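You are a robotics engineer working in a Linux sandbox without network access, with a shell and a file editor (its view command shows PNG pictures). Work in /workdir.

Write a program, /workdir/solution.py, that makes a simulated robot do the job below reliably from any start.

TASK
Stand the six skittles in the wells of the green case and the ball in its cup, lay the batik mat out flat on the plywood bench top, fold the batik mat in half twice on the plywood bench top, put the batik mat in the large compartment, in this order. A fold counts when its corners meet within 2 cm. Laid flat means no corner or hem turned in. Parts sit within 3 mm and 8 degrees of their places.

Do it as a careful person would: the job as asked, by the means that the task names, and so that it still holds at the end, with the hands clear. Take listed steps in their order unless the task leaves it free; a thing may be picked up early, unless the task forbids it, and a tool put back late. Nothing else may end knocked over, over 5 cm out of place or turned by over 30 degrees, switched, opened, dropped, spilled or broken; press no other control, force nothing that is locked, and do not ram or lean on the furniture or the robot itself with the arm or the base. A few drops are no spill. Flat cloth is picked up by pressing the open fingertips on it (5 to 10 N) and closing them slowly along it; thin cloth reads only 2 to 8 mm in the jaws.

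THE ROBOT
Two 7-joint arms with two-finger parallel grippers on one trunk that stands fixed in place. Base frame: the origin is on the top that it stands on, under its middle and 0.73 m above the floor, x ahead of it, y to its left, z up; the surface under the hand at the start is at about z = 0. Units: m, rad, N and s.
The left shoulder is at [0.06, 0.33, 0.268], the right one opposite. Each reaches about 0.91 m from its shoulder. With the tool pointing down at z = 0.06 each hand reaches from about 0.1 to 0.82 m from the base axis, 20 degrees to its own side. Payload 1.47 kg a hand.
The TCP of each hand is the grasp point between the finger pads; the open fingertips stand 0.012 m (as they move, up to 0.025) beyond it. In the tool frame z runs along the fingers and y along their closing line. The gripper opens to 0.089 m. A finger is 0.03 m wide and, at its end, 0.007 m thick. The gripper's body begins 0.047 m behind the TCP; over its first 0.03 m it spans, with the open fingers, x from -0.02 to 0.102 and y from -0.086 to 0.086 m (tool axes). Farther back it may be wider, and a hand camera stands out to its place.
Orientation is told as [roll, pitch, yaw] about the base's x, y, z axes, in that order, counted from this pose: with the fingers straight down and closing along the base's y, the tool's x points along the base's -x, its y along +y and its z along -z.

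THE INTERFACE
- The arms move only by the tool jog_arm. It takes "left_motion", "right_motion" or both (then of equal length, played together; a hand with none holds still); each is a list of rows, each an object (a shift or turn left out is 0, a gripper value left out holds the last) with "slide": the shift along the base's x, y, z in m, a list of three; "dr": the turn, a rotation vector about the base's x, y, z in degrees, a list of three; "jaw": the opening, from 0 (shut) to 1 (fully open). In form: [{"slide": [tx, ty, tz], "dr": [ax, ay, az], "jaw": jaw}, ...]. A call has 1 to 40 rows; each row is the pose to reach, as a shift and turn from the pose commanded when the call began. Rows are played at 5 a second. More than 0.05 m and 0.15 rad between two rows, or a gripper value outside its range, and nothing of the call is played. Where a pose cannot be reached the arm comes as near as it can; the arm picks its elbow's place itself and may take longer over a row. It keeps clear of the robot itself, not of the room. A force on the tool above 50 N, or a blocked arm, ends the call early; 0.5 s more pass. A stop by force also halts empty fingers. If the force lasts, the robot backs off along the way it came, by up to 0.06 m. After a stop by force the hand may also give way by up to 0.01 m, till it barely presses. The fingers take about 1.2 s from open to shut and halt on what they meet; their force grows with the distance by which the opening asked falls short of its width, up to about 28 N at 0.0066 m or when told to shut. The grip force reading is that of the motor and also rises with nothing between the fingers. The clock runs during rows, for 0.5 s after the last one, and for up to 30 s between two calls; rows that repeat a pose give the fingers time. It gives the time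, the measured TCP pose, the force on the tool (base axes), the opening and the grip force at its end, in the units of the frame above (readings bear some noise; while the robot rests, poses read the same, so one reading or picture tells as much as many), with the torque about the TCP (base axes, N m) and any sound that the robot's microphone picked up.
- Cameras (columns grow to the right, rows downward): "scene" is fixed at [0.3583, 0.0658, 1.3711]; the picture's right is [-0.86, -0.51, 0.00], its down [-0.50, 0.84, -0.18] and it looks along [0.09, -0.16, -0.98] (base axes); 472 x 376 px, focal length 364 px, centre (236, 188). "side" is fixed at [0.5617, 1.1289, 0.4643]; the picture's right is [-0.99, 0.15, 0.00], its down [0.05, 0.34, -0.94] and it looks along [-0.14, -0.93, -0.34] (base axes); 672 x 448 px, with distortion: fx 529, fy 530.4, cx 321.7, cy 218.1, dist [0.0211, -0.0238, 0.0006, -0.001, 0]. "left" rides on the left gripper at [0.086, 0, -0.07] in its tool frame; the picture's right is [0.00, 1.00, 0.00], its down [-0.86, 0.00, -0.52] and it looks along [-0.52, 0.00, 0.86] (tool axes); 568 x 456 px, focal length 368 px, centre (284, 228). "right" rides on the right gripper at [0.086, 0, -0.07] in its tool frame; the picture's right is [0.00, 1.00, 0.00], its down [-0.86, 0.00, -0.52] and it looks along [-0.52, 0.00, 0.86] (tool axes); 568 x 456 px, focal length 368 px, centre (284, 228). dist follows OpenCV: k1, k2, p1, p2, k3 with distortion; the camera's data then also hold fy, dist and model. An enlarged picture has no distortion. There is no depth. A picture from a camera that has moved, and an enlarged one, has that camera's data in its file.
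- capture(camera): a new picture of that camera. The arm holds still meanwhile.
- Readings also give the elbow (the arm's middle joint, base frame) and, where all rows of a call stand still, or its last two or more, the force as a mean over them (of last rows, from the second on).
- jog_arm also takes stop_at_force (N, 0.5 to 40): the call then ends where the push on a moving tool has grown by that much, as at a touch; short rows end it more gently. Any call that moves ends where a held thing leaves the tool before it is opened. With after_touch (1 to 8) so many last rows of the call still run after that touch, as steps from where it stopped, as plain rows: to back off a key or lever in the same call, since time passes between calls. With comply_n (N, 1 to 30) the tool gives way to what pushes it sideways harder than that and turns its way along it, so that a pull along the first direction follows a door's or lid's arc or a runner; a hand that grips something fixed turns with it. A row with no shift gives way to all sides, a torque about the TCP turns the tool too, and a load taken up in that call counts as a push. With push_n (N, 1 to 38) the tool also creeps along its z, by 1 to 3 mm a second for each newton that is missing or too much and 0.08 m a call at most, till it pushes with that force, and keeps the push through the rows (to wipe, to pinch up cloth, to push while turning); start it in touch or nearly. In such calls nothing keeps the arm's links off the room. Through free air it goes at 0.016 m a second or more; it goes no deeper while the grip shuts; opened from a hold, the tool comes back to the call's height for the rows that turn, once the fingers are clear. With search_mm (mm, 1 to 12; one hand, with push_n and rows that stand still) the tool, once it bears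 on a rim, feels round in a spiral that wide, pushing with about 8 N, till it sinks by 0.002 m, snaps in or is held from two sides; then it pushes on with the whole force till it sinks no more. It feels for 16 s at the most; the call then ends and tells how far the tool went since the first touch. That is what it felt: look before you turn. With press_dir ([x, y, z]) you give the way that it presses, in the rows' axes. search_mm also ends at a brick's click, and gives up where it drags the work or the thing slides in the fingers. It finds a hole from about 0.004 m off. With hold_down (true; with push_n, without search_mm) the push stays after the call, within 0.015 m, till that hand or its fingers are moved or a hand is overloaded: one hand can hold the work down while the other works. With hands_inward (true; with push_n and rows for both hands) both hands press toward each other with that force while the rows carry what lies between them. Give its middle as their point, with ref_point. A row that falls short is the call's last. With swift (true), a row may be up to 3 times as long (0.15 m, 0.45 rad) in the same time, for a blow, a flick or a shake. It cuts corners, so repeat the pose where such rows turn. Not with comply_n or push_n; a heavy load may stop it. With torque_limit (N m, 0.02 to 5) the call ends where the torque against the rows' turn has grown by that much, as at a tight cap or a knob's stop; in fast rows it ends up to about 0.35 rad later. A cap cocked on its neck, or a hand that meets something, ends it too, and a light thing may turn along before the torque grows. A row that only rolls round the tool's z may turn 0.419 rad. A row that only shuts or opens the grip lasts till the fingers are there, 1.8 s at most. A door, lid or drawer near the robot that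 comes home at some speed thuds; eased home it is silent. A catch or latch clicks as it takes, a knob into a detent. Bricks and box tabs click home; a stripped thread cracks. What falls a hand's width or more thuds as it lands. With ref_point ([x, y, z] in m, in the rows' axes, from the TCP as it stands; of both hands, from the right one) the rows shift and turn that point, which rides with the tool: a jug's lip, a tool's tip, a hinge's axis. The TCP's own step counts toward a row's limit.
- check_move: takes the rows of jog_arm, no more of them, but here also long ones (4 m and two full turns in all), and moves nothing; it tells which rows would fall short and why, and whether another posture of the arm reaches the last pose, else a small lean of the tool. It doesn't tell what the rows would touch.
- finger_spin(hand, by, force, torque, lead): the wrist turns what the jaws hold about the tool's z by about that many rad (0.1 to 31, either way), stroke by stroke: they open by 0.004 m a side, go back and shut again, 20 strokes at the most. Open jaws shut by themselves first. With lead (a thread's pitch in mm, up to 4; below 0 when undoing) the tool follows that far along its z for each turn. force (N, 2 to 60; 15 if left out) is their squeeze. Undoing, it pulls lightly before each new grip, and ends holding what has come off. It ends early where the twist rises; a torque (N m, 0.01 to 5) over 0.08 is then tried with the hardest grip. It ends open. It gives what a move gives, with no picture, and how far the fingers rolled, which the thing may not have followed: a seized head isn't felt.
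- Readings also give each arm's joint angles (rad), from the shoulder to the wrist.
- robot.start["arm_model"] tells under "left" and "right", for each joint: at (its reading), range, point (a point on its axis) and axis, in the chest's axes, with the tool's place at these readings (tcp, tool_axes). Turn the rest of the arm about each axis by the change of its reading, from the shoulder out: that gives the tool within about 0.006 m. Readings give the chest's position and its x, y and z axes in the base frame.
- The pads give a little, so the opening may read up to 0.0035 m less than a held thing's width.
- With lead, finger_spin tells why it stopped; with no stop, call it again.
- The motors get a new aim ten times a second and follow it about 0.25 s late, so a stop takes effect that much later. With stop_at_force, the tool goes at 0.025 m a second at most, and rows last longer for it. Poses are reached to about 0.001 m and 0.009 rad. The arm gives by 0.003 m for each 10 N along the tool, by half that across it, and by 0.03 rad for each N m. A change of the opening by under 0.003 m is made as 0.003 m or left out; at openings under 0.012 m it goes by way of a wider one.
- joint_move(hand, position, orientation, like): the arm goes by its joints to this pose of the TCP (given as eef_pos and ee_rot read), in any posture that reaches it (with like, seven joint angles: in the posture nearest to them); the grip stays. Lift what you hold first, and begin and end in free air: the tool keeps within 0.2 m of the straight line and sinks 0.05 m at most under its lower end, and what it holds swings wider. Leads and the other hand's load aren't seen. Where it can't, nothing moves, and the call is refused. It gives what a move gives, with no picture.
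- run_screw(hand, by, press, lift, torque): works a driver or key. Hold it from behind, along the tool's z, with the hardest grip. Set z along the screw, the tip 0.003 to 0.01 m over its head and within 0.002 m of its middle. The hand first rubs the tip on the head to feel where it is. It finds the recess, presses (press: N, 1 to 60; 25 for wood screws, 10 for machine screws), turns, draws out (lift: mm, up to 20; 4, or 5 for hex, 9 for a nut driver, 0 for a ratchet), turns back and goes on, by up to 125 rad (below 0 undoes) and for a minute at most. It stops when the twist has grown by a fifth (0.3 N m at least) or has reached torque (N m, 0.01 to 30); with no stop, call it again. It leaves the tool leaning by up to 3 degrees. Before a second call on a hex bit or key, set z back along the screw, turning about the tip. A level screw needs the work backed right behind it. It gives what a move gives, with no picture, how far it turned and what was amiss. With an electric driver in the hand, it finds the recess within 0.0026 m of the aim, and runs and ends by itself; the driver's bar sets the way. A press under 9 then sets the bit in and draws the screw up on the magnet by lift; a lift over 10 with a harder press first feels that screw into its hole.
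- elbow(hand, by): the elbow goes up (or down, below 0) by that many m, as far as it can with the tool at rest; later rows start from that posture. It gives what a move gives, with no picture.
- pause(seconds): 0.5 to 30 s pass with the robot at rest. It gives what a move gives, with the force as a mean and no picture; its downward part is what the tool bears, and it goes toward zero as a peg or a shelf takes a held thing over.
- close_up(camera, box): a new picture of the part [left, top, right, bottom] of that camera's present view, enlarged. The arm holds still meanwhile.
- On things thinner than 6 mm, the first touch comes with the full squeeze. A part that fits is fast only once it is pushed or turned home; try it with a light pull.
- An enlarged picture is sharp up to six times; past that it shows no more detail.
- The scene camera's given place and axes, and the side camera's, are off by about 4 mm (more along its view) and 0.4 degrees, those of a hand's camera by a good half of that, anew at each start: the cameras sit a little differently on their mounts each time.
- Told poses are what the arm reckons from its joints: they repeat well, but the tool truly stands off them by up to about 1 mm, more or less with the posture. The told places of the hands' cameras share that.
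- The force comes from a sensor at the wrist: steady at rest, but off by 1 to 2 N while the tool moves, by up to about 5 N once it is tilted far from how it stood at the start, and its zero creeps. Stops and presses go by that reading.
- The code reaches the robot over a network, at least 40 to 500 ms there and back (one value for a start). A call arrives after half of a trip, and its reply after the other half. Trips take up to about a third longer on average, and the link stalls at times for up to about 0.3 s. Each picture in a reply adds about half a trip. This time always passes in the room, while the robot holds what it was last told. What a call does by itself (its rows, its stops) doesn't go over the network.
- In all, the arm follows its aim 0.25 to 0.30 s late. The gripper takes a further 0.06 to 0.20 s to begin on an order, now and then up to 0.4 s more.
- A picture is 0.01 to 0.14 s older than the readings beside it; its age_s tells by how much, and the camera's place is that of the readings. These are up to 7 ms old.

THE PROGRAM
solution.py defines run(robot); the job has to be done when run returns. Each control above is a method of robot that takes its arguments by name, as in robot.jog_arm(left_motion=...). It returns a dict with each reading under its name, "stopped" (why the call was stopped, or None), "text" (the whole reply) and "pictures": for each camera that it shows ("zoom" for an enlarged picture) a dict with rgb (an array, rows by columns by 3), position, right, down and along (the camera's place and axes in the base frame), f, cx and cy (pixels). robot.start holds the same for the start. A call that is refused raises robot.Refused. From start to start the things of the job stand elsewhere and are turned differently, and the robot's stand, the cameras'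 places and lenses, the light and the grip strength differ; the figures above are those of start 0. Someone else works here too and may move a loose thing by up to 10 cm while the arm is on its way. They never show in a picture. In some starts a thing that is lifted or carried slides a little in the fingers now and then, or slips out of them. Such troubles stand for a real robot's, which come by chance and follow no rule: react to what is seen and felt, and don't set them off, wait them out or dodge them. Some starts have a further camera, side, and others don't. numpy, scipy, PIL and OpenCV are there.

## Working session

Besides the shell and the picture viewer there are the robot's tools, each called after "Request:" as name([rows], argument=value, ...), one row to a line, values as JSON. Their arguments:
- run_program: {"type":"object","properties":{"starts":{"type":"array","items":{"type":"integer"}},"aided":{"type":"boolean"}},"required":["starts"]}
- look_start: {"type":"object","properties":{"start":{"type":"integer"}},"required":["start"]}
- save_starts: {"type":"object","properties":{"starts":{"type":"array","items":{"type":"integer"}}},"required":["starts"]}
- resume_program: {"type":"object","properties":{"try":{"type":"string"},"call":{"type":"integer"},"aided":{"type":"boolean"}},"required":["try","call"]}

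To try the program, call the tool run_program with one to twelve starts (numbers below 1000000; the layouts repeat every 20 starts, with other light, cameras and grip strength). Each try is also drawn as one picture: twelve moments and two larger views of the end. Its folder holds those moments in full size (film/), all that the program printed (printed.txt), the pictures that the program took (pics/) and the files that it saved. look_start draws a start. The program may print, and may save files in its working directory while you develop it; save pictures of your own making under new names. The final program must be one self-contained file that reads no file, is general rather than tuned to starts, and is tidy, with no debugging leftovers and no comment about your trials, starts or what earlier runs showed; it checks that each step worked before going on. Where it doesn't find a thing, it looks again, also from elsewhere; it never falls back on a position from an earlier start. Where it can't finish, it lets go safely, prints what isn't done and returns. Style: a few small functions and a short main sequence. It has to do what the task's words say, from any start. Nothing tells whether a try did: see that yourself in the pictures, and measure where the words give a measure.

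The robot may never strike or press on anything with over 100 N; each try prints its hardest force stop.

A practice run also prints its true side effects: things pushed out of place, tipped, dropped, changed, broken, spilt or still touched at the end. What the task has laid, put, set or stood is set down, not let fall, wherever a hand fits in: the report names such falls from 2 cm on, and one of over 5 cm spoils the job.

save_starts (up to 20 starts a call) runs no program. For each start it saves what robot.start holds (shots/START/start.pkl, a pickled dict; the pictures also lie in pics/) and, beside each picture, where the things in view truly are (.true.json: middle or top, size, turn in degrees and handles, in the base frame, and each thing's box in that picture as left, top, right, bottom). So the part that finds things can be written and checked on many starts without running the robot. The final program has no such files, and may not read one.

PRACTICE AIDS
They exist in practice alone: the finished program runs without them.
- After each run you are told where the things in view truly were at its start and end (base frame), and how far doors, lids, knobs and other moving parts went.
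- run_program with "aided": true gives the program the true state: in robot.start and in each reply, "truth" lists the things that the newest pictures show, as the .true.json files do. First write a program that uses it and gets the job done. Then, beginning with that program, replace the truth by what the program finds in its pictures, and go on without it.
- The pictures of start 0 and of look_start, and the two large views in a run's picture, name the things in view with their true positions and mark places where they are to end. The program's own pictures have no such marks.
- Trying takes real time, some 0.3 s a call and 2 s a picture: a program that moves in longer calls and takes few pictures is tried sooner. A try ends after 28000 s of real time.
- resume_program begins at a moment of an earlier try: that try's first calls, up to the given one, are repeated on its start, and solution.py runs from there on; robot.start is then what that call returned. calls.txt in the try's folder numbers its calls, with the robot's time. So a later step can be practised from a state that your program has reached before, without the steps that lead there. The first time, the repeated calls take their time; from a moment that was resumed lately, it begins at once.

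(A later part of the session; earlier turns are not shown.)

```bash
cd /workdir; cat dev/parts/p_fold.py dev/parts/q_pack.py
```

```text
class Folding(Spreading):
    """Folding the flat mat."""

    def fold_lengthwise(self, view):
        """Lift the mat by its long middle line, so that the long edges meet, and draw it down again."""
        frame, (short, long) = self.sides(view)
        detour = 0.0035 * frame.ahead                 # the lower half takes the longer way round the crease
        self.take({hand: RidgePinch(End(frame(0, s * long), -s * frame.left, short), s, 0.024, offset=detour)
                   for hand, s in SIDE.items()})
        self.carry({hand: (at(self.rig.place(hand), 0.175), None) for hand in HANDS}, step=0.02)
        self.lay(self.span() - 0.002, 0.127, -1, -0.04, 0.036)
        self.let_go(*HANDS)

    def lift_end(self, pinch, ahead):
        """Pinch up an end of the folded mat, again and again till no layer stays behind on the bench."""
        rig = self.rig
        for _ in range(4):
            self.take({"right": pinch})
            end, start = pinch.spot, rig.place("right")[:2]
            self.carry({"right": (at(start + 0.07 * end.inward, 0.11), None)}, step=0.025)
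            view = MatView(rig.picture("right"), end.tip, 0.19)
            bared = [end.tip + a * end.inward + b * ahead for a in (0.005, 0.01, 0.015, 0.02) for b in np.arange(-0.02, 0.06, 0.01)]
            log("behind", view.outline is not None and np.nan_to_num(view.read(view.mask, bared)).mean()); true_mat("lifted")
            if view.outline is None or np.nan_to_num(view.read(view.mask, bared)).mean() < 0.15:
                return
            self.carry({"right": (at(start - 0.005 * end.inward, 0.047), None)}, step=0.025)
            self.let_go("right")
            pinch.depth += 0.002
        raise Trouble("the lower layer would not come along")

    def iron(self, hand, spot, depth):
        """Turn down a hem that stands up or lies rolled back."""
        rig, pinch = self.rig, self.easier(hand, Ironing(spot, 1, depth))
        place, axes = pinch.closing(0.012)
        rig.travel({hand: (at(place, 0.06), axes)}, {hand: [pinch.closing(width) for width in (0.012, FULL_OPENING)]}, 0.012)
        rig.move({hand: (place + 0.004 * UP, axes)}, stop_at_force=10)
        rig.jaws({hand: 0.012}, rest=4, push_n=7)
        rig.jaws({hand: FULL_OPENING}, 20, 2, {hand: pinch.closing}, push_n=7)
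        rig.move({hand: (at(rig.place(hand), 0.06), None)})

    def extent(self, frame, way):
        """How far the scene camera sees the mat reach to the left (1) or the right (-1) in a frame."""
        view = MatView(self.rig.close_up(frame.origin, 0.25), frame.origin)
        if view.outline is None:
            raise Trouble("the mat is no longer where it was")
        across, along = (frame.local(view.outline) * way).T
        along = along[abs(across) < 0.055]
        return np.median(along[along > along.max(initial=0) - 0.02])

    def fold_across(self, view):
        """Turn one end of the folded mat over onto the other, and draw it on till the crease lies in the middle.

        The upper layer gains on the lower one round the crease, so the end where it is the shorter is taken."""
        frame, (short, long) = self.sides(view)
        top = max((TopLayer(view, [end]) for end in (-1, 1)), key=lambda top: top.slip[0])
        s = int(np.sign(frame.local(top.corner)[1]))
        pinch = StackPinch(End(frame(0, s * long), -s * frame.left, short), s, 0.036, offset=0.02 * frame.ahead)
        self.lift_end(pinch, frame.ahead)
        end = End(pinch.spot.tip - 2 * s * long * frame.left, s * frame.left, short)
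        def short_of(distance, z):
            place = end.tip + (pinch.depth + distance) * end.inward + pinch.offset + 0.002 * frame.ahead
            return {"right": (at(place, z), None)}
        self.carry(short_of(0.18, 0.17), step=0.025)
        middle = long - CREASE - self.extent(frame, -s)
        self.carry(short_of(0.11, 0.16), step=0.025)
        end, distance = self.look_from("right", end, MatView.match_end), 0.055
        self.carry(short_of(0.075, 0.115), step=0.02)
        for _ in range(6):
            self.carry(short_of(distance, 0.075), step=0.01)
            spare = self.extent(frame, s) - middle
            log("crease", s, distance, spare)
            if spare < 0.0015:
                break
            distance = max(distance - min(1.7 * spare, 0.025), -0.01)
        self.let_go("right")
        self.iron_end(end, frame.ahead)

    def iron_end(self, end, ahead):
        """Iron the loose corners of the folded mat, and first the whole end if that lies turned back."""
        self.rig.park(*HANDS)
        top = TopLayer(self.look())
        mark("r", top)
        lanes = [(-0.045, 0.115), (0.05, 0.115), (-0.045, 0.085)] if top.hidden > 2 else []
        for side, depth in [*lanes, (0.05, 0.085)]:
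            self.iron("right", Spot(end.tip + side * ahead, end.inward), depth)
        log(extra_iron(self, end, ahead))


# ---------------------------------------------------------------- putting the mat away

TRAIL = 0.14                          # the towed mat swings in behind the hand like a trailer of this length
PLATE = np.array([(a, b) for a in np.linspace(-0.175, 0.03, 8) for b in (-0.073, 0, 0.073)])


def tow(corners, angle, goal, loose):
    """Stations along the lines between the corners: the hand's x and y, the mat's heading and the hand's.

    The hand may twist the mat toward the goal's heading, but only toward the side of the loose hems (1 for left):
    the other way round, the top layer would fan out."""
    places = np.vstack([corners[0], *(np.linspace(a, b, 2 + int(gap(a, b) / 0.02))[1:] for a, b in zip(corners, corners[1:]))])
    stations = []
    for place, step in zip(places[1:], np.diff(places, axis=0)):
        aim = bearing(step) + np.clip(wrap(goal - bearing(step)), -1.4, 1.4)
        twist = loose * np.clip(2 * loose * wrap(aim - angle), 0.04, 0.35)
        angle += step @ left_of(heading(angle)) / TRAIL + 5 * twist * np.hypot(*step)
        stations.append([*place, angle, angle + twist])
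    return np.array(stations)


def footprints(stations):
    """The points that the folded mat covers at each station."""
    ahead = heading(stations[:, 2]).T[:, None]
    return stations[:, None, :2] + PLATE[:, :1] * ahead + PLATE[:, 1:] * ahead[..., ::-1] * (-1, 1)


class Packing(Folding):
    """Towing the folded mat over the case's wall into the compartment, since its layers would part if it hung."""

    def off_case(self, points):
        return (abs(self.kit.case.local(points)) - HALF_CASE).max(-1)

    def ways_in(self, start, angle, loose):
        """Paths from the start into the compartment, by one bend or two."""
        for way in (1, -1):
            goal = Frame(self.kit.case(*COMPARTMENT), way * self.kit.case.ahead)
            far = [[goal(-back, side)] for back in (0.12, 0.18, 0.24, 0.3) for side in np.arange(-0.24, 0.25, 0.06)]
            for first, back, side in itertools.product([[], *far], (-0.03, 0.03, 0.09, 0.16), np.linspace(-0.04, 0.04, 5)):
                yield tow([start, *first, goal(-back, side), goal(0.079, 0)], angle, bearing(goal.ahead), loose)

    def cost(self, path):
        """How awkward a path is: by how askew the mat ends, by what it brushes, by backing and by the reach."""
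        points, case = footprints(path), self.kit.case
        askew = abs(np.sin(path[-1, 2] - bearing(case.ahead)))
        parts = np.linalg.norm(case.local(points)[..., None, :] - np.vstack([WELLS, CUP]), axis=-1).min()
        astray = (self.bench.room_at(points) == 0) & (self.off_case(points) > 0.03)
        backing = np.maximum(-(np.diff(path[:, :2], axis=0) * heading(path[1:, 2]).T).sum(1), 0).sum()
        reach = self.rig.arms["left"].radius(path[:, :2]).max()
        return (8 * askew + 100 * max(0.04 - parts, 0) + 10 * max(0.055 - parts, 0) + 3 * astray.mean(1).max()
                + 30 * backing + 5 * max(reach - 0.7, 0) + 0.01 * len(path))

    def poses(self, pinch, path):
        """The hand's poses along a path: low over the bench, and from where it rises for the case's wall."""
        near = np.minimum.accumulate(self.off_case(footprints(path)).min(1))
        heights = np.minimum(np.interp(near, (0.015, 0.045), (0.074, 0.04)),
                             np.interp(np.linalg.norm(path[:, :2] - path[-1, :2], axis=1), (0, 0.05, 0.08), (0.045, 0.062, 0.074)))
        poses = [self.rig.arms["left"].leaning(at(station, z), pinch.axes(-heading(station[3]))) for station, z in zip(path, heights)]
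        low = max((near > 0.045).sum(), 1)
        return poses[:low], poses[low:]

    def plan(self, pinch, loose):
        """The hand's poses along the best way in that the arm can follow; this also settles the camera's side."""
        arm, heads, inward = self.rig.arms["left"], self.kit.tops(), pinch.spot.inward
        for path in sorted(self.ways_in(pinch.closing(0)[0][:2], bearing(-inward), loose), key=self.cost)[:120]:
            for pinch.camera in (-1, 1):
                transfer, entry = self.poses(pinch, path)
                if (all(hand_clearance(pose, 0.03, heads) > 0.01 for pose in entry)
                        and arm.posture(pinch.pose(SAFE_Z), self.rig.joints("left"), [pinch.pose(0.02), *transfer, *entry]) is not None):
                    log("plan", pinch.camera, round(self.cost(path), 2), path[len(transfer) - 1], np.degrees([bearing(-inward), path[len(transfer) - 1, 2], path[-1, 2]]), len(transfer), len(entry))
                    return transfer, entry
        raise Trouble("there is no way to tow the mat into the case")

    def put_away(self, view):
        """Take the folded mat by its last crease and tow it into the compartment."""
        self.kit.survey()
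        (frame, (short, long)), (along, across) = view.rectangle(), TopLayer(view).axes
        way = np.sign(along @ frame.left)
        pinch = CreasePinch(End(frame(0, way * long), -way * frame.left, short), 1, 0.036)
        log(pack_variant(pinch))
        transfer, entry = self.plan(pinch, -np.sign(across @ left_of(along)))
        self.take({"left": pinch}, {"left": [pinch.pose(0.02), *transfer, *entry]})
        self.carry(*({"left": pose} for pose in transfer))
        true_mat("staged")
        if not self.kit.unmoved():
            raise Trouble("the case has been moved")
        self.carry(*({"left": pose} for pose in entry))
        self.let_go("left", width=0.033)

    def lies_inside(self, view):
        return (abs(self.kit.case.local(view.outline) - COMPARTMENT) < HALF_COMPARTMENT + 0.002).all()
```

```bash
cd /workdir; cat dev/parts/z_dev.py dev/main_all.py dev/xlib.py; diff dev/parts_069/p_fold.py dev/parts/p_fold.py | head -80; cat dev/parts/c_view.py dev/parts/d_bench.py
```

```text
# ================================================================ DEV
import pickle, os
np.set_printoptions(precision=3, suppress=True, linewidth=170)
DEV = {"n": 0, "truth": None, "rig": None}
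def log(*a): print("  ", *a)
_order = Rig.order
def _dev_order(self, name, **k):
    DEV["n"] += 1
    r = _order(self, name, **k)
    if r.get("truth"): DEV["truth"] = r["truth"]
    if "left_eef_pos" in r:
        hs = [h for h in HANDS if h + "_motion" in k or k.get("hand") == h]
        extra = [l for l in r["text"].split("\n") if not l.startswith(("left_", "right_", "chest", "clock", "left joints", "right joints", "truth", "hardest", "stops so"))]
        print(f"#{DEV['n']} t{r['clock']} {name[:5]}", *[f"{h[0].upper()} {np.round(r[h+'_eef_pos'],3)} r{np.degrees(r[h+'_ee_rot']).round().astype(int)} F{r[h+'_ft_force']} o{r[h+'_opening']*1000:.1f} c{self.arms[h].clearance(self.joints(h)):.2f} s{self.arms[h].swivel(self.joints(h)):.1f}" for h in hs], *extra)
    elif r.get("pictures"): print(f"#{DEV['n']} pic {k}")
    return r
Rig.order = _dev_order
def dev_rig(robot, start=None):
    if "arm_model" not in robot.start or "chest position" not in robot.start:
        base = pickle.load(open(f"/workdir/shots/{start or int(os.getcwd().split('start')[-1]) % 20}/start.pkl", "rb"))
        robot.start.setdefault("arm_model", base["arm_model"]); robot.start.setdefault("chest position", base["chest position"])
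    for c in ("scene", *HANDS):
        if c not in robot.start.setdefault("pictures", {}): robot.start["pictures"][c] = robot.capture(camera=c)["pictures"][c]
    if "left_eef_pos" not in robot.start: robot.start.update({k: v for k, v in robot.pause(seconds=0.5).items() if k != "pictures"})
    DEV["truth"] = robot.start.get("truth"); DEV["start"] = int(os.getcwd().split("start")[-1]) if "start" in os.getcwd() else 0
    return Rig(robot)
def true_mat(tag=""):
    for t in DEV["truth"] or []:
        if "mat" in t["name"]:
            print("   MAT", tag, t["own_corners"], "open", t["lies_open"], "top", t["top_z"], {k: v for k, v in t.items() if k not in ("name", "own_corners", "lies_open", "top_z", "corners", "centre", "box")}); return np.array(t["own_corners"])
def show(view, tag=""):
    log(tag, "area %.4f" % getattr(view, "area", 0), "whole", getattr(view, "whole", None), [(c.tip.round(3).tolist(), round(np.degrees(bearing(c.inward))), round(c.score, 2), bool(c.alone)) for c in view.corners]); true_mat()
def zoom(rig, cam, p, r):
    c = rig.scene if cam == "scene" else DEV.setdefault("side", None) or rig.order("capture", camera="side")["pictures"]["side"]
    if cam == "side": DEV["side"] = c
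    (u, v), w = project(c, np.array(p, float)), c["f"] * r / ((np.array(p) - c["position"]) @ c["along"])
    H, W = c["rgb"].shape[:2]
    return rig.order("close_up", camera=cam, box=[int(max(0, u - w * W / H)), int(max(0, v - w)), int(min(W, u + w * W / H)), int(min(H, v + w))])["pictures"]["zoom"]
job = run
NOTES = []
def main(robot):
    import traceback, sys
    with open("log.txt", "w", buffering=1) as f:
        out, sys.stdout = sys.stdout, f
        try: note = work(robot)
        except Exception as e: traceback.print_exc(file=f); note = repr(e)
        sys.stdout = out
    print(note)
run = main
def true_compartment():
    import json
    t = [t for t in json.load(open(f"/workdir/shots/{DEV['start'] % 20}/pics/000_scene.true.json"))["things"] if "compartment" in t["name"]][0]
    return Frame(t["top"][:2], heading(np.radians(t["yaw"])))
def shape(view, tag):
    f, half = view.rectangle(); c = true_mat(tag); fl = view.flaws()
    log(tag, "sides", (2000 * half).round().astype(int), "area %.3f" % (view.area / LONG / SHORT), "flaws", (fl[0].ravel() * 1000).round().astype(int), round(fl[1] * 1000), "bare", round(1000 * view.bare_stretch()),
        "true", None if c is None else [(np.r_[f.local(p[:2]), p[2]] * 1000).round().astype(int).tolist() for p in c], "gaps", None if c is None else (1000 * np.sort([gap(a, b) for a in c for b in c])[4::2]).round().astype(int))
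def true_parts(kit, near=None):
    T = DEV["truth"] or []
    for t in T:
        if "case" in t["name"] and near is None: print("   CASE", t["centre"], t["yaw"])
        if ("skittle" in t["name"] or "ball" in t["name"]) and (gap(t["centre"][:2], near[:2]) < 0.02 if near is not None else t["tilt"] > 1 and "ball" not in t["name"]):
            print("   TRUE", t["name"], t["centre"], "tilt", t["tilt"], t["foot_top_z"], near)
def gaps(tag, done):
    c = true_mat()
    if c is not None and done:
        g = lambda c: (1000 * np.sort([gap(a, b) for a in c for b in c])[4::2]).round().astype(int)[[0, 1, 5, 5][done]]
        NOTES[-1] += f"{tag}{g(c)}/{g(c[:, :2])}"
def mark(tag, top):
    NOTES.append(f"[{tag}{top.hidden}:{top.slip[0]*1000:.0f},{top.slip[1]*1000:.0f}"); gaps("=", 2); NOTES[-1] += "]"
    c = true_mat()
    if c is not None: log("MARK", tag, top.hidden, (1000 * top.slip).round(), [(np.r_[top.axes @ (p[:2] - top.corner), p[2]] * 1000).round().astype(int).tolist() for p in c])
def note(mat, view, done, ok):
    rig = mat.rig; shape(view, f"step{done}"); log("call", DEV["n"])
    if done > 1: log("MARK end", [(np.r_[t.axes @ (p[:2] - t.corner), p[2]] * 1000).round().astype(int).tolist() for t in [TopLayer(view)] for p in true_mat()])
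    NOTES.append("SFGP"[done] + ("" if ok else "!")); gaps("", done)
    if rig.now["clock"] > DEV.get("limit", 1e9): raise Trouble("dev time limit")
def full(robot):
    dev_rig(robot); job(robot)
    return " ".join(NOTES) + " | " + " ".join(l.strip()[:70] for l in open("log.txt") if l.startswith(("Trying", "Looking", "Not done", "Done")))[:400]
def extra_iron(mat, end, ahead):
    if DEV["start"] % 2:
        mat.rig.rise(["right"], SAFE_Z); mat.rig.park("right"); mark("i", TopLayer(mat.look()))
        Ironing.height = 0.0
        mat.iron("right", Spot(end.tip + 0.055 * ahead, end.inward), 0.09)
        Ironing.height = -0.002
def pack_variant(pinch):
    if DEV["start"] // 2 % 2: pinch.depth = 0.046
    return pinch.depth
DEV.update(limit=1100)
work = full
def peek(rig, p, r=0.13):
    try: zoom(rig, "side", p, r)
    except Exception as e: log("no side", e)
def play(rig, hand, poses, widths, **options):
    place, axes = rig.pose(hand)
    rows = [{"slide": (p - place).tolist(), "dr": np.degrees(turn_between(axes, rot)).tolist(), "jaw": float(np.clip(w / FULL_OPENING, 0, 1))} for (p, rot), w in zip(poses, widths)]
    r = rig.order("jog_arm", **{hand + "_motion": rows}, **options)
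    log("moment", np.round(np.array(r[hand + "_moment"]) @ rig.pose(hand)[1], 3))
    return not r["stopped"]
def gather(mat, hand, pinch, h, force=7, margin=0.009):
    rig = mat.rig; inward = pinch.spot.inward
    rig.travel({hand: pinch.pose(0.17)}, {hand: [pinch.pose(z) for z in (0.1, 0.02, 0.1, 0.17)]}, 0.04)
    pinch.spot = mat.look_from(hand, pinch.spot, pinch.find); inward = pinch.spot.inward
    inner = pinch.spot.tip + pinch.depth * inward
    def pose(w, z):
        w = max(w, 0.008); lean = np.arcsin(h / (w + 0.007)); axes = tool(bearing(inward) + pinch.camera * RIGHT_ANGLE, lean, bearing(inward))
        return at(inner - (w / 2 + FINGERTIP * np.sin(lean)) * inward, z), axes
    w0 = pinch.depth + margin
    rig.go({hand: pose(w0, 0.055)}, {hand: pose(w0, TOUCH_Z + 0.005)}, step=0.03, width=w0)
    play(rig, hand, [rig.pose(hand)] * 5, [w0] * 5, push_n=force)
    z = rig.place(hand)[2]; ws = list(np.linspace(w0, 0, 11)[1:]) + [0, 0]
    play(rig, hand, [pose(w, z) for w in ws], ws, push_n=force)
    mat.held[hand] = pinch
    rig.move({hand: (at(rig.place(hand), 0.045), pinch.axes(inward))}, width=0.0)
def corners(rig, frame, tag, pic=True):
    if pic: rig.picture("right")
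    c = np.array([t for t in DEV["truth"] if "mat" in t["name"]][0]["own_corners"])
    print("RES", tag, [(np.r_[frame.local(p[:2]), p[2]] * 1000).round().astype(int).tolist() for p in c], round(1000 * max(gap(a, b) for a in c for b in c)))
def results(): return "".join(l for l in open("log.txt") if "RES" in l)
def variant():
    n = int(open("/workdir/dev/counter").read()); open("/workdir/dev/counter", "w").write(str(n + 1)); return n
def stack(tag, angle, order=[]):
    c = np.array([t for t in DEV["truth"] if "mat" in t["name"]][0]["own_corners"])
    if not order: order += list(np.argsort(c[:, 2]))
    f = Frame(c[order[0], :2], heading(angle))
    print("RES", tag, [(np.r_[f.local(c[i, :2]), c[i, 2]] * 1000).round().astype(int).tolist() for i in order], round(1000 * max(gap(a[:2], b[:2]) for a in c for b in c)))
def ready(robot):
    rig = dev_rig(robot); kit = Kit(rig); kit.survey()
    t = [t for t in DEV["truth"] if "case" in t["name"]][0]
    rig.errors["scene"] = np.array([rig.scene[a] for a in ("right", "down", "along")]) @ at(t["centre"][:2] - kit.case.origin, 0)
    kit.case = Frame(t["centre"][:2], kit.case.ahead)
    mat = Packing(rig, kit); mat.choose_sites(); view = mat.look(); shape(view, "before")
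    return rig, kit, mat, view
def load(rig, hand):
    r = rig.now; axes = rig.pose(hand)[1]
    return np.r_[np.array(r[hand + "_ft_force"]) @ axes, np.array(r[hand + "_moment"]) @ axes]
def servo(mat, hand, pinch, aim=0.0, pics=True, force=7):
    rig = mat.rig; w = pinch.width()
    rig.go({hand: pinch.pose(0.05)}, width=w)
    p, ax = pinch.closing(w)
    rig.move({hand: (p + 0.007 * UP, ax)}, stop_at_force=10); idle = load(rig, hand)
    rig.jaws({hand: w}, rest=5, push_n=force, hold_down=True)
    def share():
        l = load(rig, hand) - idle; ax = rig.pose(hand)[1]
        y = (l[3] + FINGERTIP * l[1]) / min(l[2], -3)
        s = y * np.sign(ax[:2, 1] @ pinch.spot.inward) / (rig.opening(hand) / 2 + 0.0035)
        print("RES", np.round(l[:4], 2), "share %.2f" % s, "h %.1f" % (1000 * pinch.height), "real %.1f" % (1000 * (ax[:2, 2] @ pinch.spot.inward) * (rig.opening(hand) + 0.007)), "z %.1f" % (rig.place(hand)[2] * 1000), "o %.1f" % (1000 * rig.opening(hand)))
        return np.clip(s - aim, -1, 1)
    for k, goal in enumerate([w, w, w, *np.arange(w - 0.007, 0.01, -0.007), 0.0]):
        s = share(); now = rig.opening(hand); before = pinch.closing(now)
        if goal == w and abs(s) < 0.4: continue
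        pinch.height += 0.0006 * s
        ws = [now, (now + goal) / 2, goal, goal, goal] if goal < w else [w] * 4
        rig.order("jog_arm", **{hand + "_motion": [row(before, pinch.closing(x), x) for x in ws]}, push_n=force, hold_down=True)
        if pics and goal < 0.03: rig.order("close_up", camera=hand, box=[184, 200, 384, 360])
    share()
    rig.move({hand: (at(rig.place(hand), 0.047), pinch.axes(pinch.spot.inward))}); print("RES up", rig.opening(hand))
    if pics: rig.order("close_up", camera=hand, box=[184, 200, 384, 360])
    mat.held[hand] = pinch
43,68c43,50
<     def stroke(self, hand, place, shift):
<         """Draw the upper layers along by a light touch of the shut fingertips."""
<         rig, arm = self.rig, self.rig.arms[hand]
<         poses = [arm.leaning(at(place, 0.1), tool(arm.outward(place) + side)) for side in (0, -0.8, 0.8, -1.6, 1.6)]
<         poses = [(at(place, 0.003) - FINGERTIP * axes[:, 2], axes) for _, axes in poses]
<         place, axes = max(poses, key=lambda pose: min(hand_clearance(pose, 0, self.kit.tops()), 0.025))
<         rig.travel({hand: (at(place, 0.06), axes)}, {hand: [(place, axes)]}, 0.0)
<         rig.move({hand: (place, axes)}, stop_at_force=2)
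<         rig.jaws({hand: 0.0}, rest=4, push_n=TOUCH_N, hold_down=True)
<         rig.move({hand: (rig.place(hand) + at(shift, 0), None)}, step=0.003, push_n=TOUCH_N)
<         rig.move({hand: (at(rig.place(hand), 0.06), None)})
< 
<     def top_layer(self):
<         self.rig.park(*HANDS)
<         return TopLayer(self.look())
< 
<     def align(self, hand, aim):
<         """Stroke the top layer till its corner lies on those below, with the slip that is aimed at."""
<         for _ in range(3):
<             top = self.top_layer()
<             mark("a", top)
<             error = top.slip - aim
<             shift = np.clip(error, -0.003, 0.003) - error
<             if top.hidden > 6 or not 0.004 < np.hypot(*shift) < 0.045:
<                 return
<             self.stroke(hand, top.corner + (0.055, 0.04) @ top.axes, shift @ top.axes)
---
>     def extent(self, frame, way):
>         """How far the scene camera sees the mat reach to the left (1) or the right (-1) in a frame."""
>         view = MatView(self.rig.close_up(frame.origin, 0.25), frame.origin)
>         if view.outline is None:
>             raise Trouble("the mat is no longer where it was")
>         across, along = (frame.local(view.outline) * way).T
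>         along = along[abs(across) < 0.055]
>         return np.median(along[along > along.max(initial=0) - 0.02])
71c53,55
<         """Turn the right end of the folded mat over onto its left end, holding it toward its loose corners."""
---
>         """Turn one end of the folded mat over onto the other, and draw it on till the crease lies in the middle.
> 
>         The upper layer gains on the lower one round the crease, so the end where it is the shorter is taken."""
73c57,59
<         pinch = StackPinch(End(frame(0, -long), frame.left, short), -1, 0.036, offset=0.02 * frame.ahead)
---
>         top = max((TopLayer(view, [end]) for end in (-1, 1)), key=lambda top: top.slip[0])
>         s = int(np.sign(frame.local(top.corner)[1]))
>         pinch = StackPinch(End(frame(0, s * long), -s * frame.left, short), s, 0.036, offset=0.02 * frame.ahead)
75,81c61,76
<         end = End(pinch.spot.tip + 2 * long * frame.left, -frame.left, short)
<         def short_of(*stations):
<             place = end.tip + (pinch.depth + 0.011) * end.inward + pinch.offset + 0.002 * frame.ahead
<             return ({"right": (at(place + distance * end.inward, z), None)} for distance, z in stations)
<         self.carry(*short_of((0.17, 0.17), (0.1, 0.16)), step=0.025)
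<         end = self.look_from("right", end, MatView.match_end)
<         self.carry(*short_of((0.035, 0.115), (0, 0.075)), step=0.02)
---
>         end = End(pinch.spot.tip - 2 * s * long * frame.left, s * frame.left, short)
>         def short_of(distance, z):
>             place = end.tip + (pinch.depth + distance) * end.inward + pinch.offset + 0.002 * frame.ahead
>             return {"right": (at(place, z), None)}
>         self.carry(short_of(0.18, 0.17), step=0.025)
>         middle = long - CREASE - self.extent(frame, -s)
>         self.carry(short_of(0.11, 0.16), step=0.025)
>         end, distance = self.look_from("right", end, MatView.match_end), 0.055
>         self.carry(short_of(0.075, 0.115), step=0.02)
>         for _ in range(6):
>             self.carry(short_of(distance, 0.075), step=0.01)
>             spare = self.extent(frame, s) - middle
>             log("crease", s, distance, spare)
>             if spare < 0.0015:
>                 break
>             distance = max(distance - min(1.7 * spare, 0.025), -0.01)
83c78,83
<         top = self.top_layer()
---
>         self.iron_end(end, frame.ahead)
> 
>     def iron_end(self, end, ahead):
>         """Iron the loose corners of the folded mat, and first the whole end if that lies turned back."""

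# ---------------------------------------------------------------- pictures

def project(picture, points):
    d = np.asarray(points) - picture["position"]
    depth = np.maximum(d @ picture["along"], 1e-3)
    return np.stack([picture["cx"] - 0.5 + picture["f"] * (d @ picture["right"]) / depth,
                     picture["cy"] - 0.5 + picture["f"] * (d @ picture["down"]) / depth], -1)


def sight(picture, pixels):
    """The rays through pixels, not of unit length."""
    pixels = np.asarray(pixels, float) + 0.5 - (picture["cx"], picture["cy"])
    return picture["along"] + (pixels[..., :1] * picture["right"] + pixels[..., 1:] * picture["down"]) / picture["f"]


def on_level(picture, pixels, z):
    rays = sight(picture, pixels)
    return picture["position"][:2] + rays[..., :2] * (z - picture["position"][2]) / np.minimum(rays[..., 2:], -1e-3)


def remount(picture, error):
    """A picture with its camera shifted along its own axes."""
    return dict(picture, position=picture["position"] + error @ [picture["right"], picture["down"], picture["along"]])


def sideways_error(picture):
    """How far a hand's camera sits to the side of its told place, from the mirror line of the fingers."""
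    light = picture["rgb"].max(-1).astype(np.float32)
    dark = np.clip(2 - light[int(0.68 * len(light)):] / (0.3 * np.median(light)), 0, 1)
    edges = np.gradient(cv2.GaussianBlur(dark, (0, 0), 1), axis=1)
    shift = min(range(-50, 51), key=lambda s: (edges * np.roll(edges[:, ::-1], s, 1)).sum())
    return np.array([-0.125 * shift / 2 / picture["f"], 0, 0])


def climb(score, start, steps):
    """The nearby parameters with the highest score."""
    simplex = np.vstack([np.zeros(len(start)), np.eye(len(start))])
    best = optimize.minimize(lambda x: -score(start + x * steps), simplex[0], method="Nelder-Mead",
                             options={"initial_simplex": simplex, "xatol": 0.03, "adaptive": len(start) > 4})
    return start + best.x * steps


def sample(image, pixels):
    pixels = np.asarray(pixels)
    return ndimage.map_coordinates(image, [pixels[..., 1], pixels[..., 0]], order=1, cval=np.nan)


def disc(radius):
    return cv2.getStructuringElement(cv2.MORPH_ELLIPSE, (2 * int(radius) + 1,) * 2)


def tints(picture):
    """Blue over red and blue over green as logarithms, both zero on the plywood; and the brightness."""
    smooth = cv2.GaussianBlur(picture["rgb"].astype(np.float32), (0, 0), 0.7)
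    log = np.log(smooth + 6)
    u, v, light = log[..., 2] - log[..., 0], log[..., 2] - log[..., 1], smooth.max(-1)
    rows, columns = np.indices(u.shape)
    x, y = np.moveaxis(on_level(picture, np.stack([columns, rows], -1), 0.0), -1, 0)
    warm = (x > 0.1) & (x < 1.0) & (abs(y) < 0.35) & (u < -0.2) & (u > -1.1) & (v < -0.1) & (v > u) & (light > 45)
    if warm.sum() < 500:
        return u + 0.55, v + 0.36, light
    counts, edges = np.histogram(u[warm], 36, (-1.1, -0.2))
    wood = warm & (abs(u - edges[counts.argmax()] - 0.0125) < 0.05)
    return u - np.median(u[wood]), v - np.median(v[wood]), light


class Plan:
    """A picture redrawn as a map of a level plane: columns run along x, rows along y."""

    def __init__(self, picture, middle, half, z=0.002, cell=0.001):
        self.cell, self.origin = cell, np.asarray(middle[:2]) - half
        steps = np.arange(int(2 * half / cell)) * cell
        x, y = np.meshgrid(self.origin[0] + steps, self.origin[1] + steps)
        self.pixels = project(picture, np.stack([x, y, np.full_like(x, z)], -1)).astype(np.float32)
        self.u, self.v, self.light = (self.redraw(image) for image in tints(picture))
        self.seen = self.light > 0

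    def redraw(self, image):
        return cv2.remap(image.astype(np.float32), self.pixels, None, cv2.INTER_LINEAR)

    def places(self, cells):
        return self.origin + np.asarray(cells) * self.cell

    def read(self, image, places):
        return sample(image.astype(np.float32, copy=False), (np.asarray(places) - self.origin) / self.cell)


# ---------------------------------------------------------------- the bench

class Bench(Plan):
    """The free part of the bench top, from the scene camera."""

    def __init__(self, rig, picture):
        super().__init__(picture, (0.5, 0.0), 0.7, z=0.005, cell=0.004)
        self.arms = rig.arms
        wood = ((abs(self.u) < 0.12) & (abs(self.v) < 0.1) & (self.light > 30)).astype(np.uint8)
        wood = cv2.morphologyEx(wood, cv2.MORPH_OPEN, disc(5))
        x, y = np.moveaxis(self.places(np.indices(wood.shape)[::-1].transpose(1, 2, 0)), -1, 0)
        free = cv2.fillConvexPoly(np.zeros_like(wood), cv2.convexHull(cv2.findNonZero(wood)), 1)
        free &= (x > 0.125) & (y > WALL_Y) & (y < rig.arms["left"].shoulder[1] + 0.04)
        coloured = ((self.u > 0.25) & (self.v < 0.33 * self.u) & (self.light > 20)).astype(np.uint8)
        for blob in cv2.findContours(cv2.morphologyEx(coloured, cv2.MORPH_OPEN, disc(2)),
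                                     cv2.RETR_EXTERNAL, cv2.CHAIN_APPROX_SIMPLE)[0]:
            cv2.fillConvexPoly(free, cv2.convexHull(blob), 0)
        self.room = ndimage.distance_transform_edt(free) * self.cell

    def room_at(self, places):
        return np.nan_to_num(self.read(self.room, np.atleast_2d(places)))

    def site(self, cover, grips, angles):
        """The frame (origin, ahead) with most room for the points in cover and easy reach to those in grips.

        The first of the angles is preferred."""
        x, y, angle = (g.ravel() for g in np.meshgrid(np.arange(0.2, 0.65, 0.01), np.arange(-0.35, 0.25, 0.01),
                                                      np.radians(angles)))
        origin, ahead = np.c_[x, y], heading(angle).T
        margin = np.full(len(x), 0.06)
        for a, b in cover:
            margin = np.minimum(margin, self.room_at(origin + a * ahead + b * left_of(ahead.T).T) - 0.02)
        for hand, points in grips.items():
            for a, b in points:
                place = origin + a * ahead + b * left_of(ahead.T).T
                own, other = (self.arms[h].radius(place) for h in (hand, OTHER[hand]))
                margin = np.minimum.reduce([margin, own - 0.25, 0.69 - own, other - 0.3, place[:, 1] - WALL_Y - 0.11])
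        best = np.argmax(margin - 0.02 * abs(angle - np.radians(angles[0])))
        log("site", origin[best], np.degrees(angle[best]), "margin", margin[best])
        return Frame(origin[best], ahead[best])


class Frame:
    """A place and a direction on the bench."""

    def __init__(self, origin, ahead):
        self.origin, self.ahead, self.left = np.asarray(origin, float), unit(ahead), left_of(unit(ahead))

    def __call__(self, ahead, left):
        return self.origin + ahead * self.ahead + left * self.left

    def local(self, points):
        return (np.asarray(points) - self.origin) @ np.c_[self.ahead, self.left]

    def world(self, points):
        """Points in space, given as ahead, left and height."""
        return np.c_[self.origin + points[:, :2] @ [self.ahead, self.left], points[:, 2]]

    def moved(self, change):
        return Frame(self.origin + change[:2], heading(bearing(self.ahead) + change[2]))
```

```bash
cd /workdir; cat dev/t42.py dev/t40.py dev/pics.py dev/ed.py; cat dev/parts_069/q_pack.py | tail -40; ls runs | tail -15
```

```text
import sys,re; sys.path.insert(0,'/workdir/dev')
from pics import *
ims=[]; RUN=sys.argv[1]
def draw(f,l,H,tag,extra=[]):
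    p=cam(f); im=p['rgb'][:,:,::-1].copy(); m=[x for x in l if 'MAT' in x]
    P=lambda q:tuple(int(t) for t in project(p,np.array(q,float)))
    if m:
        for k,q in enumerate(eval(re.search(r'\[\[.*?\]\]',m[0])[0])): cv2.putText(im,str(k),P(q),0,0.9,(255,255,255),2)
    for q in extra: cv2.circle(im,P([*q,0]),9,(0,0,255),2)
    return label(im[:,40:432].copy(),tag)
for a in sys.argv[2:]:
    s,k=a.split('.'); P=pics(f'/workdir/runs/{RUN}_start{s}')
    e=[i for i,(f,l) in enumerate(P) if any(x.startswith('   spread') for x in l)][int(k)-1]
    t=[i for i in range(e) if any(x.startswith('   tail') for x in P[i][1])][-1]
    sel=[i for i in range(t,e) if any(x.startswith('    area') for x in P[i][1])]
    def nexttake(i):
        for f,l in P[i+1:]:
            for x in l:
                if x.startswith('   take'): return [[float(t) for t in re.findall(r'\[(.*?)\]',x)[1].split()]], x.split()[1][0]+x.split(']')[2]
    for i in (t,sel[-1]):
        q,tag=nexttake(i); ims.append(draw(*P[i],None,a+' '+tag,q))
    ims.append(draw(*P[e],None,a))
tile(ims,6,size=330)
import sys,re; sys.path.insert(0,'/workdir/dev')
from pics import *
ims=[]
for run in sorted(glob.glob(f'/workdir/runs/{sys.argv[1]}_*')):
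    k=0
    for f,l in pics(run):
        s=[x for x in l if x.startswith('   spread')]
        if s:
            k+=1; ims.append(label(cv2.imread(f)[20:356,68:404].copy(),f'{run[-3:]}.{k} '+re.search(r'area (\S+)',s[0])[1]))
tile(ims,8,size=250); print(len(ims))
"""pics(run): list of (call index, file, following log lines)"""
from devlib import *
def pics(run):
    L=open(run+'/log.txt').read().split('\n'); files=sorted(f for f in glob.glob(run+'/pics/*.png') if '/000_' not in f)
    idx=[i for i,l in enumerate(L) if l.startswith('#') and ' pic ' in l]
    out=[]
    for i,f in zip(idx,files[len(files)-len(idx):]):
        j=i+1
        while j<len(L) and not L[j].startswith('#'): j+=1
        out.append((f,L[i:j]))
    return out
def tile(ims,cols,path='/workdir/dev/m1.png',size=None):
    if size: ims=[cv2.resize(i,(size,int(size*i.shape[0]/i.shape[1])),interpolation=cv2.INTER_AREA) for i in ims]
    h=max(i.shape[0] for i in ims); w=max(i.shape[1] for i in ims); rows=-(-len(ims)//cols); out=np.zeros((h*rows,w*cols,3),np.uint8)
    for k,i in enumerate(ims): out[k//cols*h:k//cols*h+i.shape[0],k%cols*w:k%cols*w+i.shape[1]]=i
    cv2.imwrite(path,out)
def label(im,t): cv2.putText(im,t,(3,18),0,0.6,(0,255,255),2); return im
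def sub(path,*pairs):
    path='/workdir/dev/'+path; s=open(path).read()
    for a,b in pairs:
        assert a in s,(path,a[:60]); s=s.replace(a,b)
    open(path,'w').write(s)
def cut(path,start,end,new):
    path='/workdir/dev/'+path; s=open(path).read(); i=s.index(start); j=s.index(end,i+1) if end else len(s); open(path,'w').write(s[:i]+new+s[j:])
        return (10 * bumps + 100 * max(0.035 - parts, 0) + 3 * astray.mean(1).max() + 5 * max(reach.max() - 0.7, 0)
                + 0.1 * turns.sum() + turns[len(transfer):].sum() ** 2 + 0.005 * len(path))

    def poses(self, pinch, path):
        return [self.rig.arms["left"].leaning(at(np.r_[x, y] + LEAD * heading(angle), z), pinch.axes(-heading(angle)))
                for x, y, angle, z in path]

    def plan(self, pinch, start):
        """The hand's poses along the best way in that the arm can follow; this also settles the camera's side."""
        arm, heads = self.rig.arms["left"], self.kit.tops()
        for paths in sorted(self.ways_in(start), key=lambda paths: self.cost(*paths))[:40]:
            for pinch.camera in (-1, 1):
                transfer, entry = (self.poses(pinch, path) for path in paths)
                if (all(hand_clearance(pose, 0.03, heads) > 0.01 for pose in entry)
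                        and arm.posture(pinch.pose(SAFE_Z), self.rig.joints("left"), [pinch.pose(0.02), *transfer, *entry]) is not None):
                    log("plan", pinch.camera, round(self.cost(*paths), 2), paths[0][-1], np.degrees([start[2], paths[0][-1][2], paths[1][-1][2]]), len(transfer), len(entry))
                    return transfer, entry
        raise Trouble("there is no way to slide the mat into the case")

    def put_away(self, view):
        """Take the folded mat by its last crease and slide it into the compartment."""
        self.kit.survey()
        frame, (short, long) = view.rectangle()
        way = np.sign(TopLayer(view).axes[0] @ frame.left)
        end = End(frame(0, way * long), -way * frame.left, short)
        pinch = RidgePinch(end, 1, LONG / 4 - LEAD)
        log(pinch := pack_variant(pinch) or pinch)
        transfer, entry = self.plan(pinch, np.r_[end.tip + LONG / 4 * end.inward, bearing(-end.inward), 0.04])
        self.take({"left": pinch}, {"left": [pinch.pose(0.02), *transfer, *entry]})
        self.carry(*({"left": pose} for pose in transfer))
        true_mat("staged")
        if not self.kit.unmoved():
            raise Trouble("the case has been moved")
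        self.carry(*({"left": pose} for pose in entry))
        log(unpinch(self, pinch))
        self.let_go("left", width=0.033)
        self.align("left", (0.003, 0))

    def lies_inside(self, view):
        return (abs(self.kit.case.local(view.outline) - COMPARTMENT) < HALF_COMPARTMENT + 0.002).all()
075_start108
076_start104
077_start103
078_start112
078_start113
078_start114
078_start115
078_start116
078_start117
078_start118
078_start119
078_start120
078_start121
078_start122
078_start123
```

```bash
cd /workdir; grep -n -E " s-0| s0\.[012]( |$)" runs/078_start114/log.txt | grep " R " | head -8 | cut -c1-260; n=$(grep -n -E "R [^L]* s(-0|0\.0)" runs/078_start114/log.txt | head -1 | cut -d: -f1); sed -n "$((n-8)),$((n+6))p" runs/078_start114/log.txt | cut -c1-250; echo; grep -h "^   tail" runs/078_*/log.txt | awk '{print $(NF-2), $(NF-1), $NF}' | awk '{printf "%.1f/%s/%.2f ", $1, substr($2,1,1), $3}'
```

```text
310:#170 t253.5 jog_a L [0.338 0.239 0.12 ] r[   0    0 -175] F[0.8, -0.1, -0.8] o1.9 c0.25 s0.1 R [ 0.479 -0.166  0.12 ] r[   0    0 -155] F[0.1, 0.5, 0.0] o1.9 c0.11 s0.6
311:#171 t255.6 jog_a L [0.285 0.061 0.3  ] r[   0    0 -155] F[0.9, -0.2, -0.7] o1.9 c0.24 s-0.1 R [ 0.454 -0.302  0.3  ] r[   0    0 -155] F[0.1, 0.2, -0.4] o1.9 c0.09 s0.6
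312:#172 t257.8 jog_a L [0.269 0.097 0.3  ] r[   0    0 -155] F[1.4, -1.9, -1.0] o1.9 c0.25 s-0.2 R [ 0.472 -0.336  0.3  ] r[   0    0 -155] F[-0.5, 2.2, -0.1] o1.6 c0.05 s0.5
315:#173 t259.6 jog_a L [0.341 0.123 0.292] r[   0    0 -155] F[1.2, -1.4, -1.2] o1.9 c0.24 s-0.1 R [ 0.538 -0.297  0.293] r[   0    0 -155] F[-0.1, 0.9, -0.1] o1.6 c0.07 s0.3
317:#175 t261.8 jog_a L [0.416 0.15  0.285] r[   0    0 -155] F[0.4, -0.3, -0.4] o1.9 c0.23 s0.0 R [ 0.606 -0.258  0.285] r[   0    0 -155] F[0.2, 0.3, 0.1] o1.6 c0.12 s0.7
318:#176 t266.4 jog_a L [0.167 0.032 0.05 ] r[   0    0 -155] F[0.8, -0.4, -0.8] o1.9 c0.20 s-0.1 R [ 0.356 -0.374  0.05 ] r[   0    0 -155] F[0.1, 0.2, -0.1] o1.6 c0.05 s0.5
333:#188 t285.3 jog_a L [0.168 0.033 0.12 ] r[   0    0 -155] F[1.0, -0.6, -0.6] o1.9 c0.24 s-0.2 R [ 0.466 -0.132  0.12 ] r[  0   0 -68] F[0.1, 0.2, 0.1] o1.9 c0.11 s0.5
334:#189 t287.1 jog_a L [0.301 0.026 0.3  ] r[   0    0 -155] F[0.6, -0.4, -0.5] o1.9 c0.23 s-0.1 R [ 0.437 -0.266  0.3  ] r[   0    0 -110] F[0.4, 0.0, 0.0] o1.9 c0.07 s0.8
#581 t1019.4 jog_a L [0.388 0.106 0.025] r[  0   0 165] F[-1.5, -0.4, 6.3] o44.2 c0.23 s0.0
#582 t1029.0 jog_a L [0.388 0.105 0.027] r[  0   0 165] F[0.1, -1.2, 7.0] o4.5 c0.23 s0.0
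#583 t1030.4 jog_a L [0.386 0.107 0.042] r[  0   0 166] F[0.4, -0.9, -0.7] o2.9 c0.23 s0.0
#584 t1032.2 jog_a L [0.386 0.108 0.12 ] r[  0   0 166] F[0.3, -0.6, -0.3] o2.9 c0.22 s-0.0 R [ 0.36  -0.319  0.12 ] r[   0    0 -175] F[0.2, 0.8, 0.1] o1.9 c0.05 s0.7
#585 t1034.2 jog_a L [0.286 0.061 0.3  ] r[   0    0 -156] F[1.0, -0.1, -0.5] o2.9 c0.23 s-0.1 R [ 0.455 -0.302  0.3  ] r[   0    0 -155] F[0.2, 0.5, -0.1] o1.9 c0.08 s0.6
#586 t1036.6 jog_a L [0.27  0.092 0.3  ] r[   0    0 -155] F[1.3, -2.6, -0.7] o2.9 c0.25 s-0.2 R [ 0.469 -0.332  0.299] r[   0    0 -155] F[-0.5, 2.5, 0.0] o1.9 c0.05 s0.5 stopped in row 2 (left hand): the force on the tool changed by as much as was 
   span 0.46901162032512583
   MAT  [[0.469, -0.333, 0.281], [0.324, -0.065, 0.102], [0.278, 0.096, 0.275], [0.346, -0.14, 0.219]] open 0.23 top 0.292 {}
#587 t1037.9 jog_a L [0.345 0.12  0.292] r[   0    0 -155] F[0.7, -1.4, -0.1] o2.9 c0.23 s-0.1 R [ 0.536 -0.293  0.293] r[   0    0 -155] F[-0.1, 1.5, 0.1] o1.9 c0.02 s0.0
#588 t1038.9 jog_a L [0.368 0.126 0.29 ] r[   0    0 -155] F[0.8, -0.9, -0.5] o2.9 c0.23 s-0.0 R [ 0.556 -0.285  0.291] r[   1    0 -155] F[0.0, 1.0, -0.1] o1.9 c-0.04 s-0.2 the right forearm leant on something, up to 36 N stopped in row 1 (right han
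Looking again, since a move ended early (stopped in row 1 (right hand): the arm was blocked; the commanded pose is now the measured one).
#589 t1039.9 jog_a L [0.376 0.124 0.289] r[   0    0 -155] F[1.1, -0.4, -1.1] o2.9 c0.23 s-0.0 R [ 0.56  -0.278  0.294] r[   1    0 -156] F[-0.1, 1.3, 0.3] o1.9 c-0.04 s-0.3 the right forearm leant on something, up to 39 N stopped in row 1 (right han
Not done: a move ended early (stopped in row 1 (right hand): the arm was blocked; the commanded pose is now the measured one).

1.0/T/0.44 0.0/T/0.42 1.0/T/0.37 1.0/T/0.35 1.0/T/0.43 1.0/T/0.14 1.0/T/0.43 1.0/T/0.37 1.0/T/0.42 0.0/F/0.27 1.0/T/0.44 0.0/F/0.28 1.0/T/0.36 0.0/T/0.39 0.0/T/0.32 0.0/T/0.36 1.0/T/0.44 1.0/T/0.39 0.9/T/0.44 1.0/T/0.44 0.2/F/0.40 0.8/T/0.43 0.3/T/0.39 0.3/T/0.44 0.8/F/0.37 0.0/T/0.46 0.2/T/0.42 1.0/T/0.41 1.0/T/0.32 0.0/T/0.44 1.0/T/0.45 1.0/T/0.35 1.0/T/0.41 0.3/T/0.44 1.0/T/0.46 1.0/T/0.45 1.0/T/0.30 1.0/T/0.43 1.0/T/0.29 1.0/T/0.44 0.0/F/0.41 1.0/T/0.43 0.7/T/0.36 0.0/T/0.42 1.0/T/0.40 0.0/T/0.36 0.8/T/0.37 1.0/T/0.45 0.2/F/0.40 0.2/T/0.39 1.0/T/0.41 0.1/T/0.41 0.3/T/0.45 0.0/F/0.44 0.7/T/0.39 0.0/T/0.28 1.0/T/0.35 0.0/T/0.43 1.0/T/0.45 1.0/T/0.41 0.9/T/0.36 1.0/T/0.40 0.7/T/0.37 1.0/T/0.40 0.8/T/0.46 0.9/T/0.41 0.1/T/0.43 1.0/T/0.46 0.0/T/0.27 0.9/T/0.36 1.0/T/0.39 1.0/T/0.38 
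```

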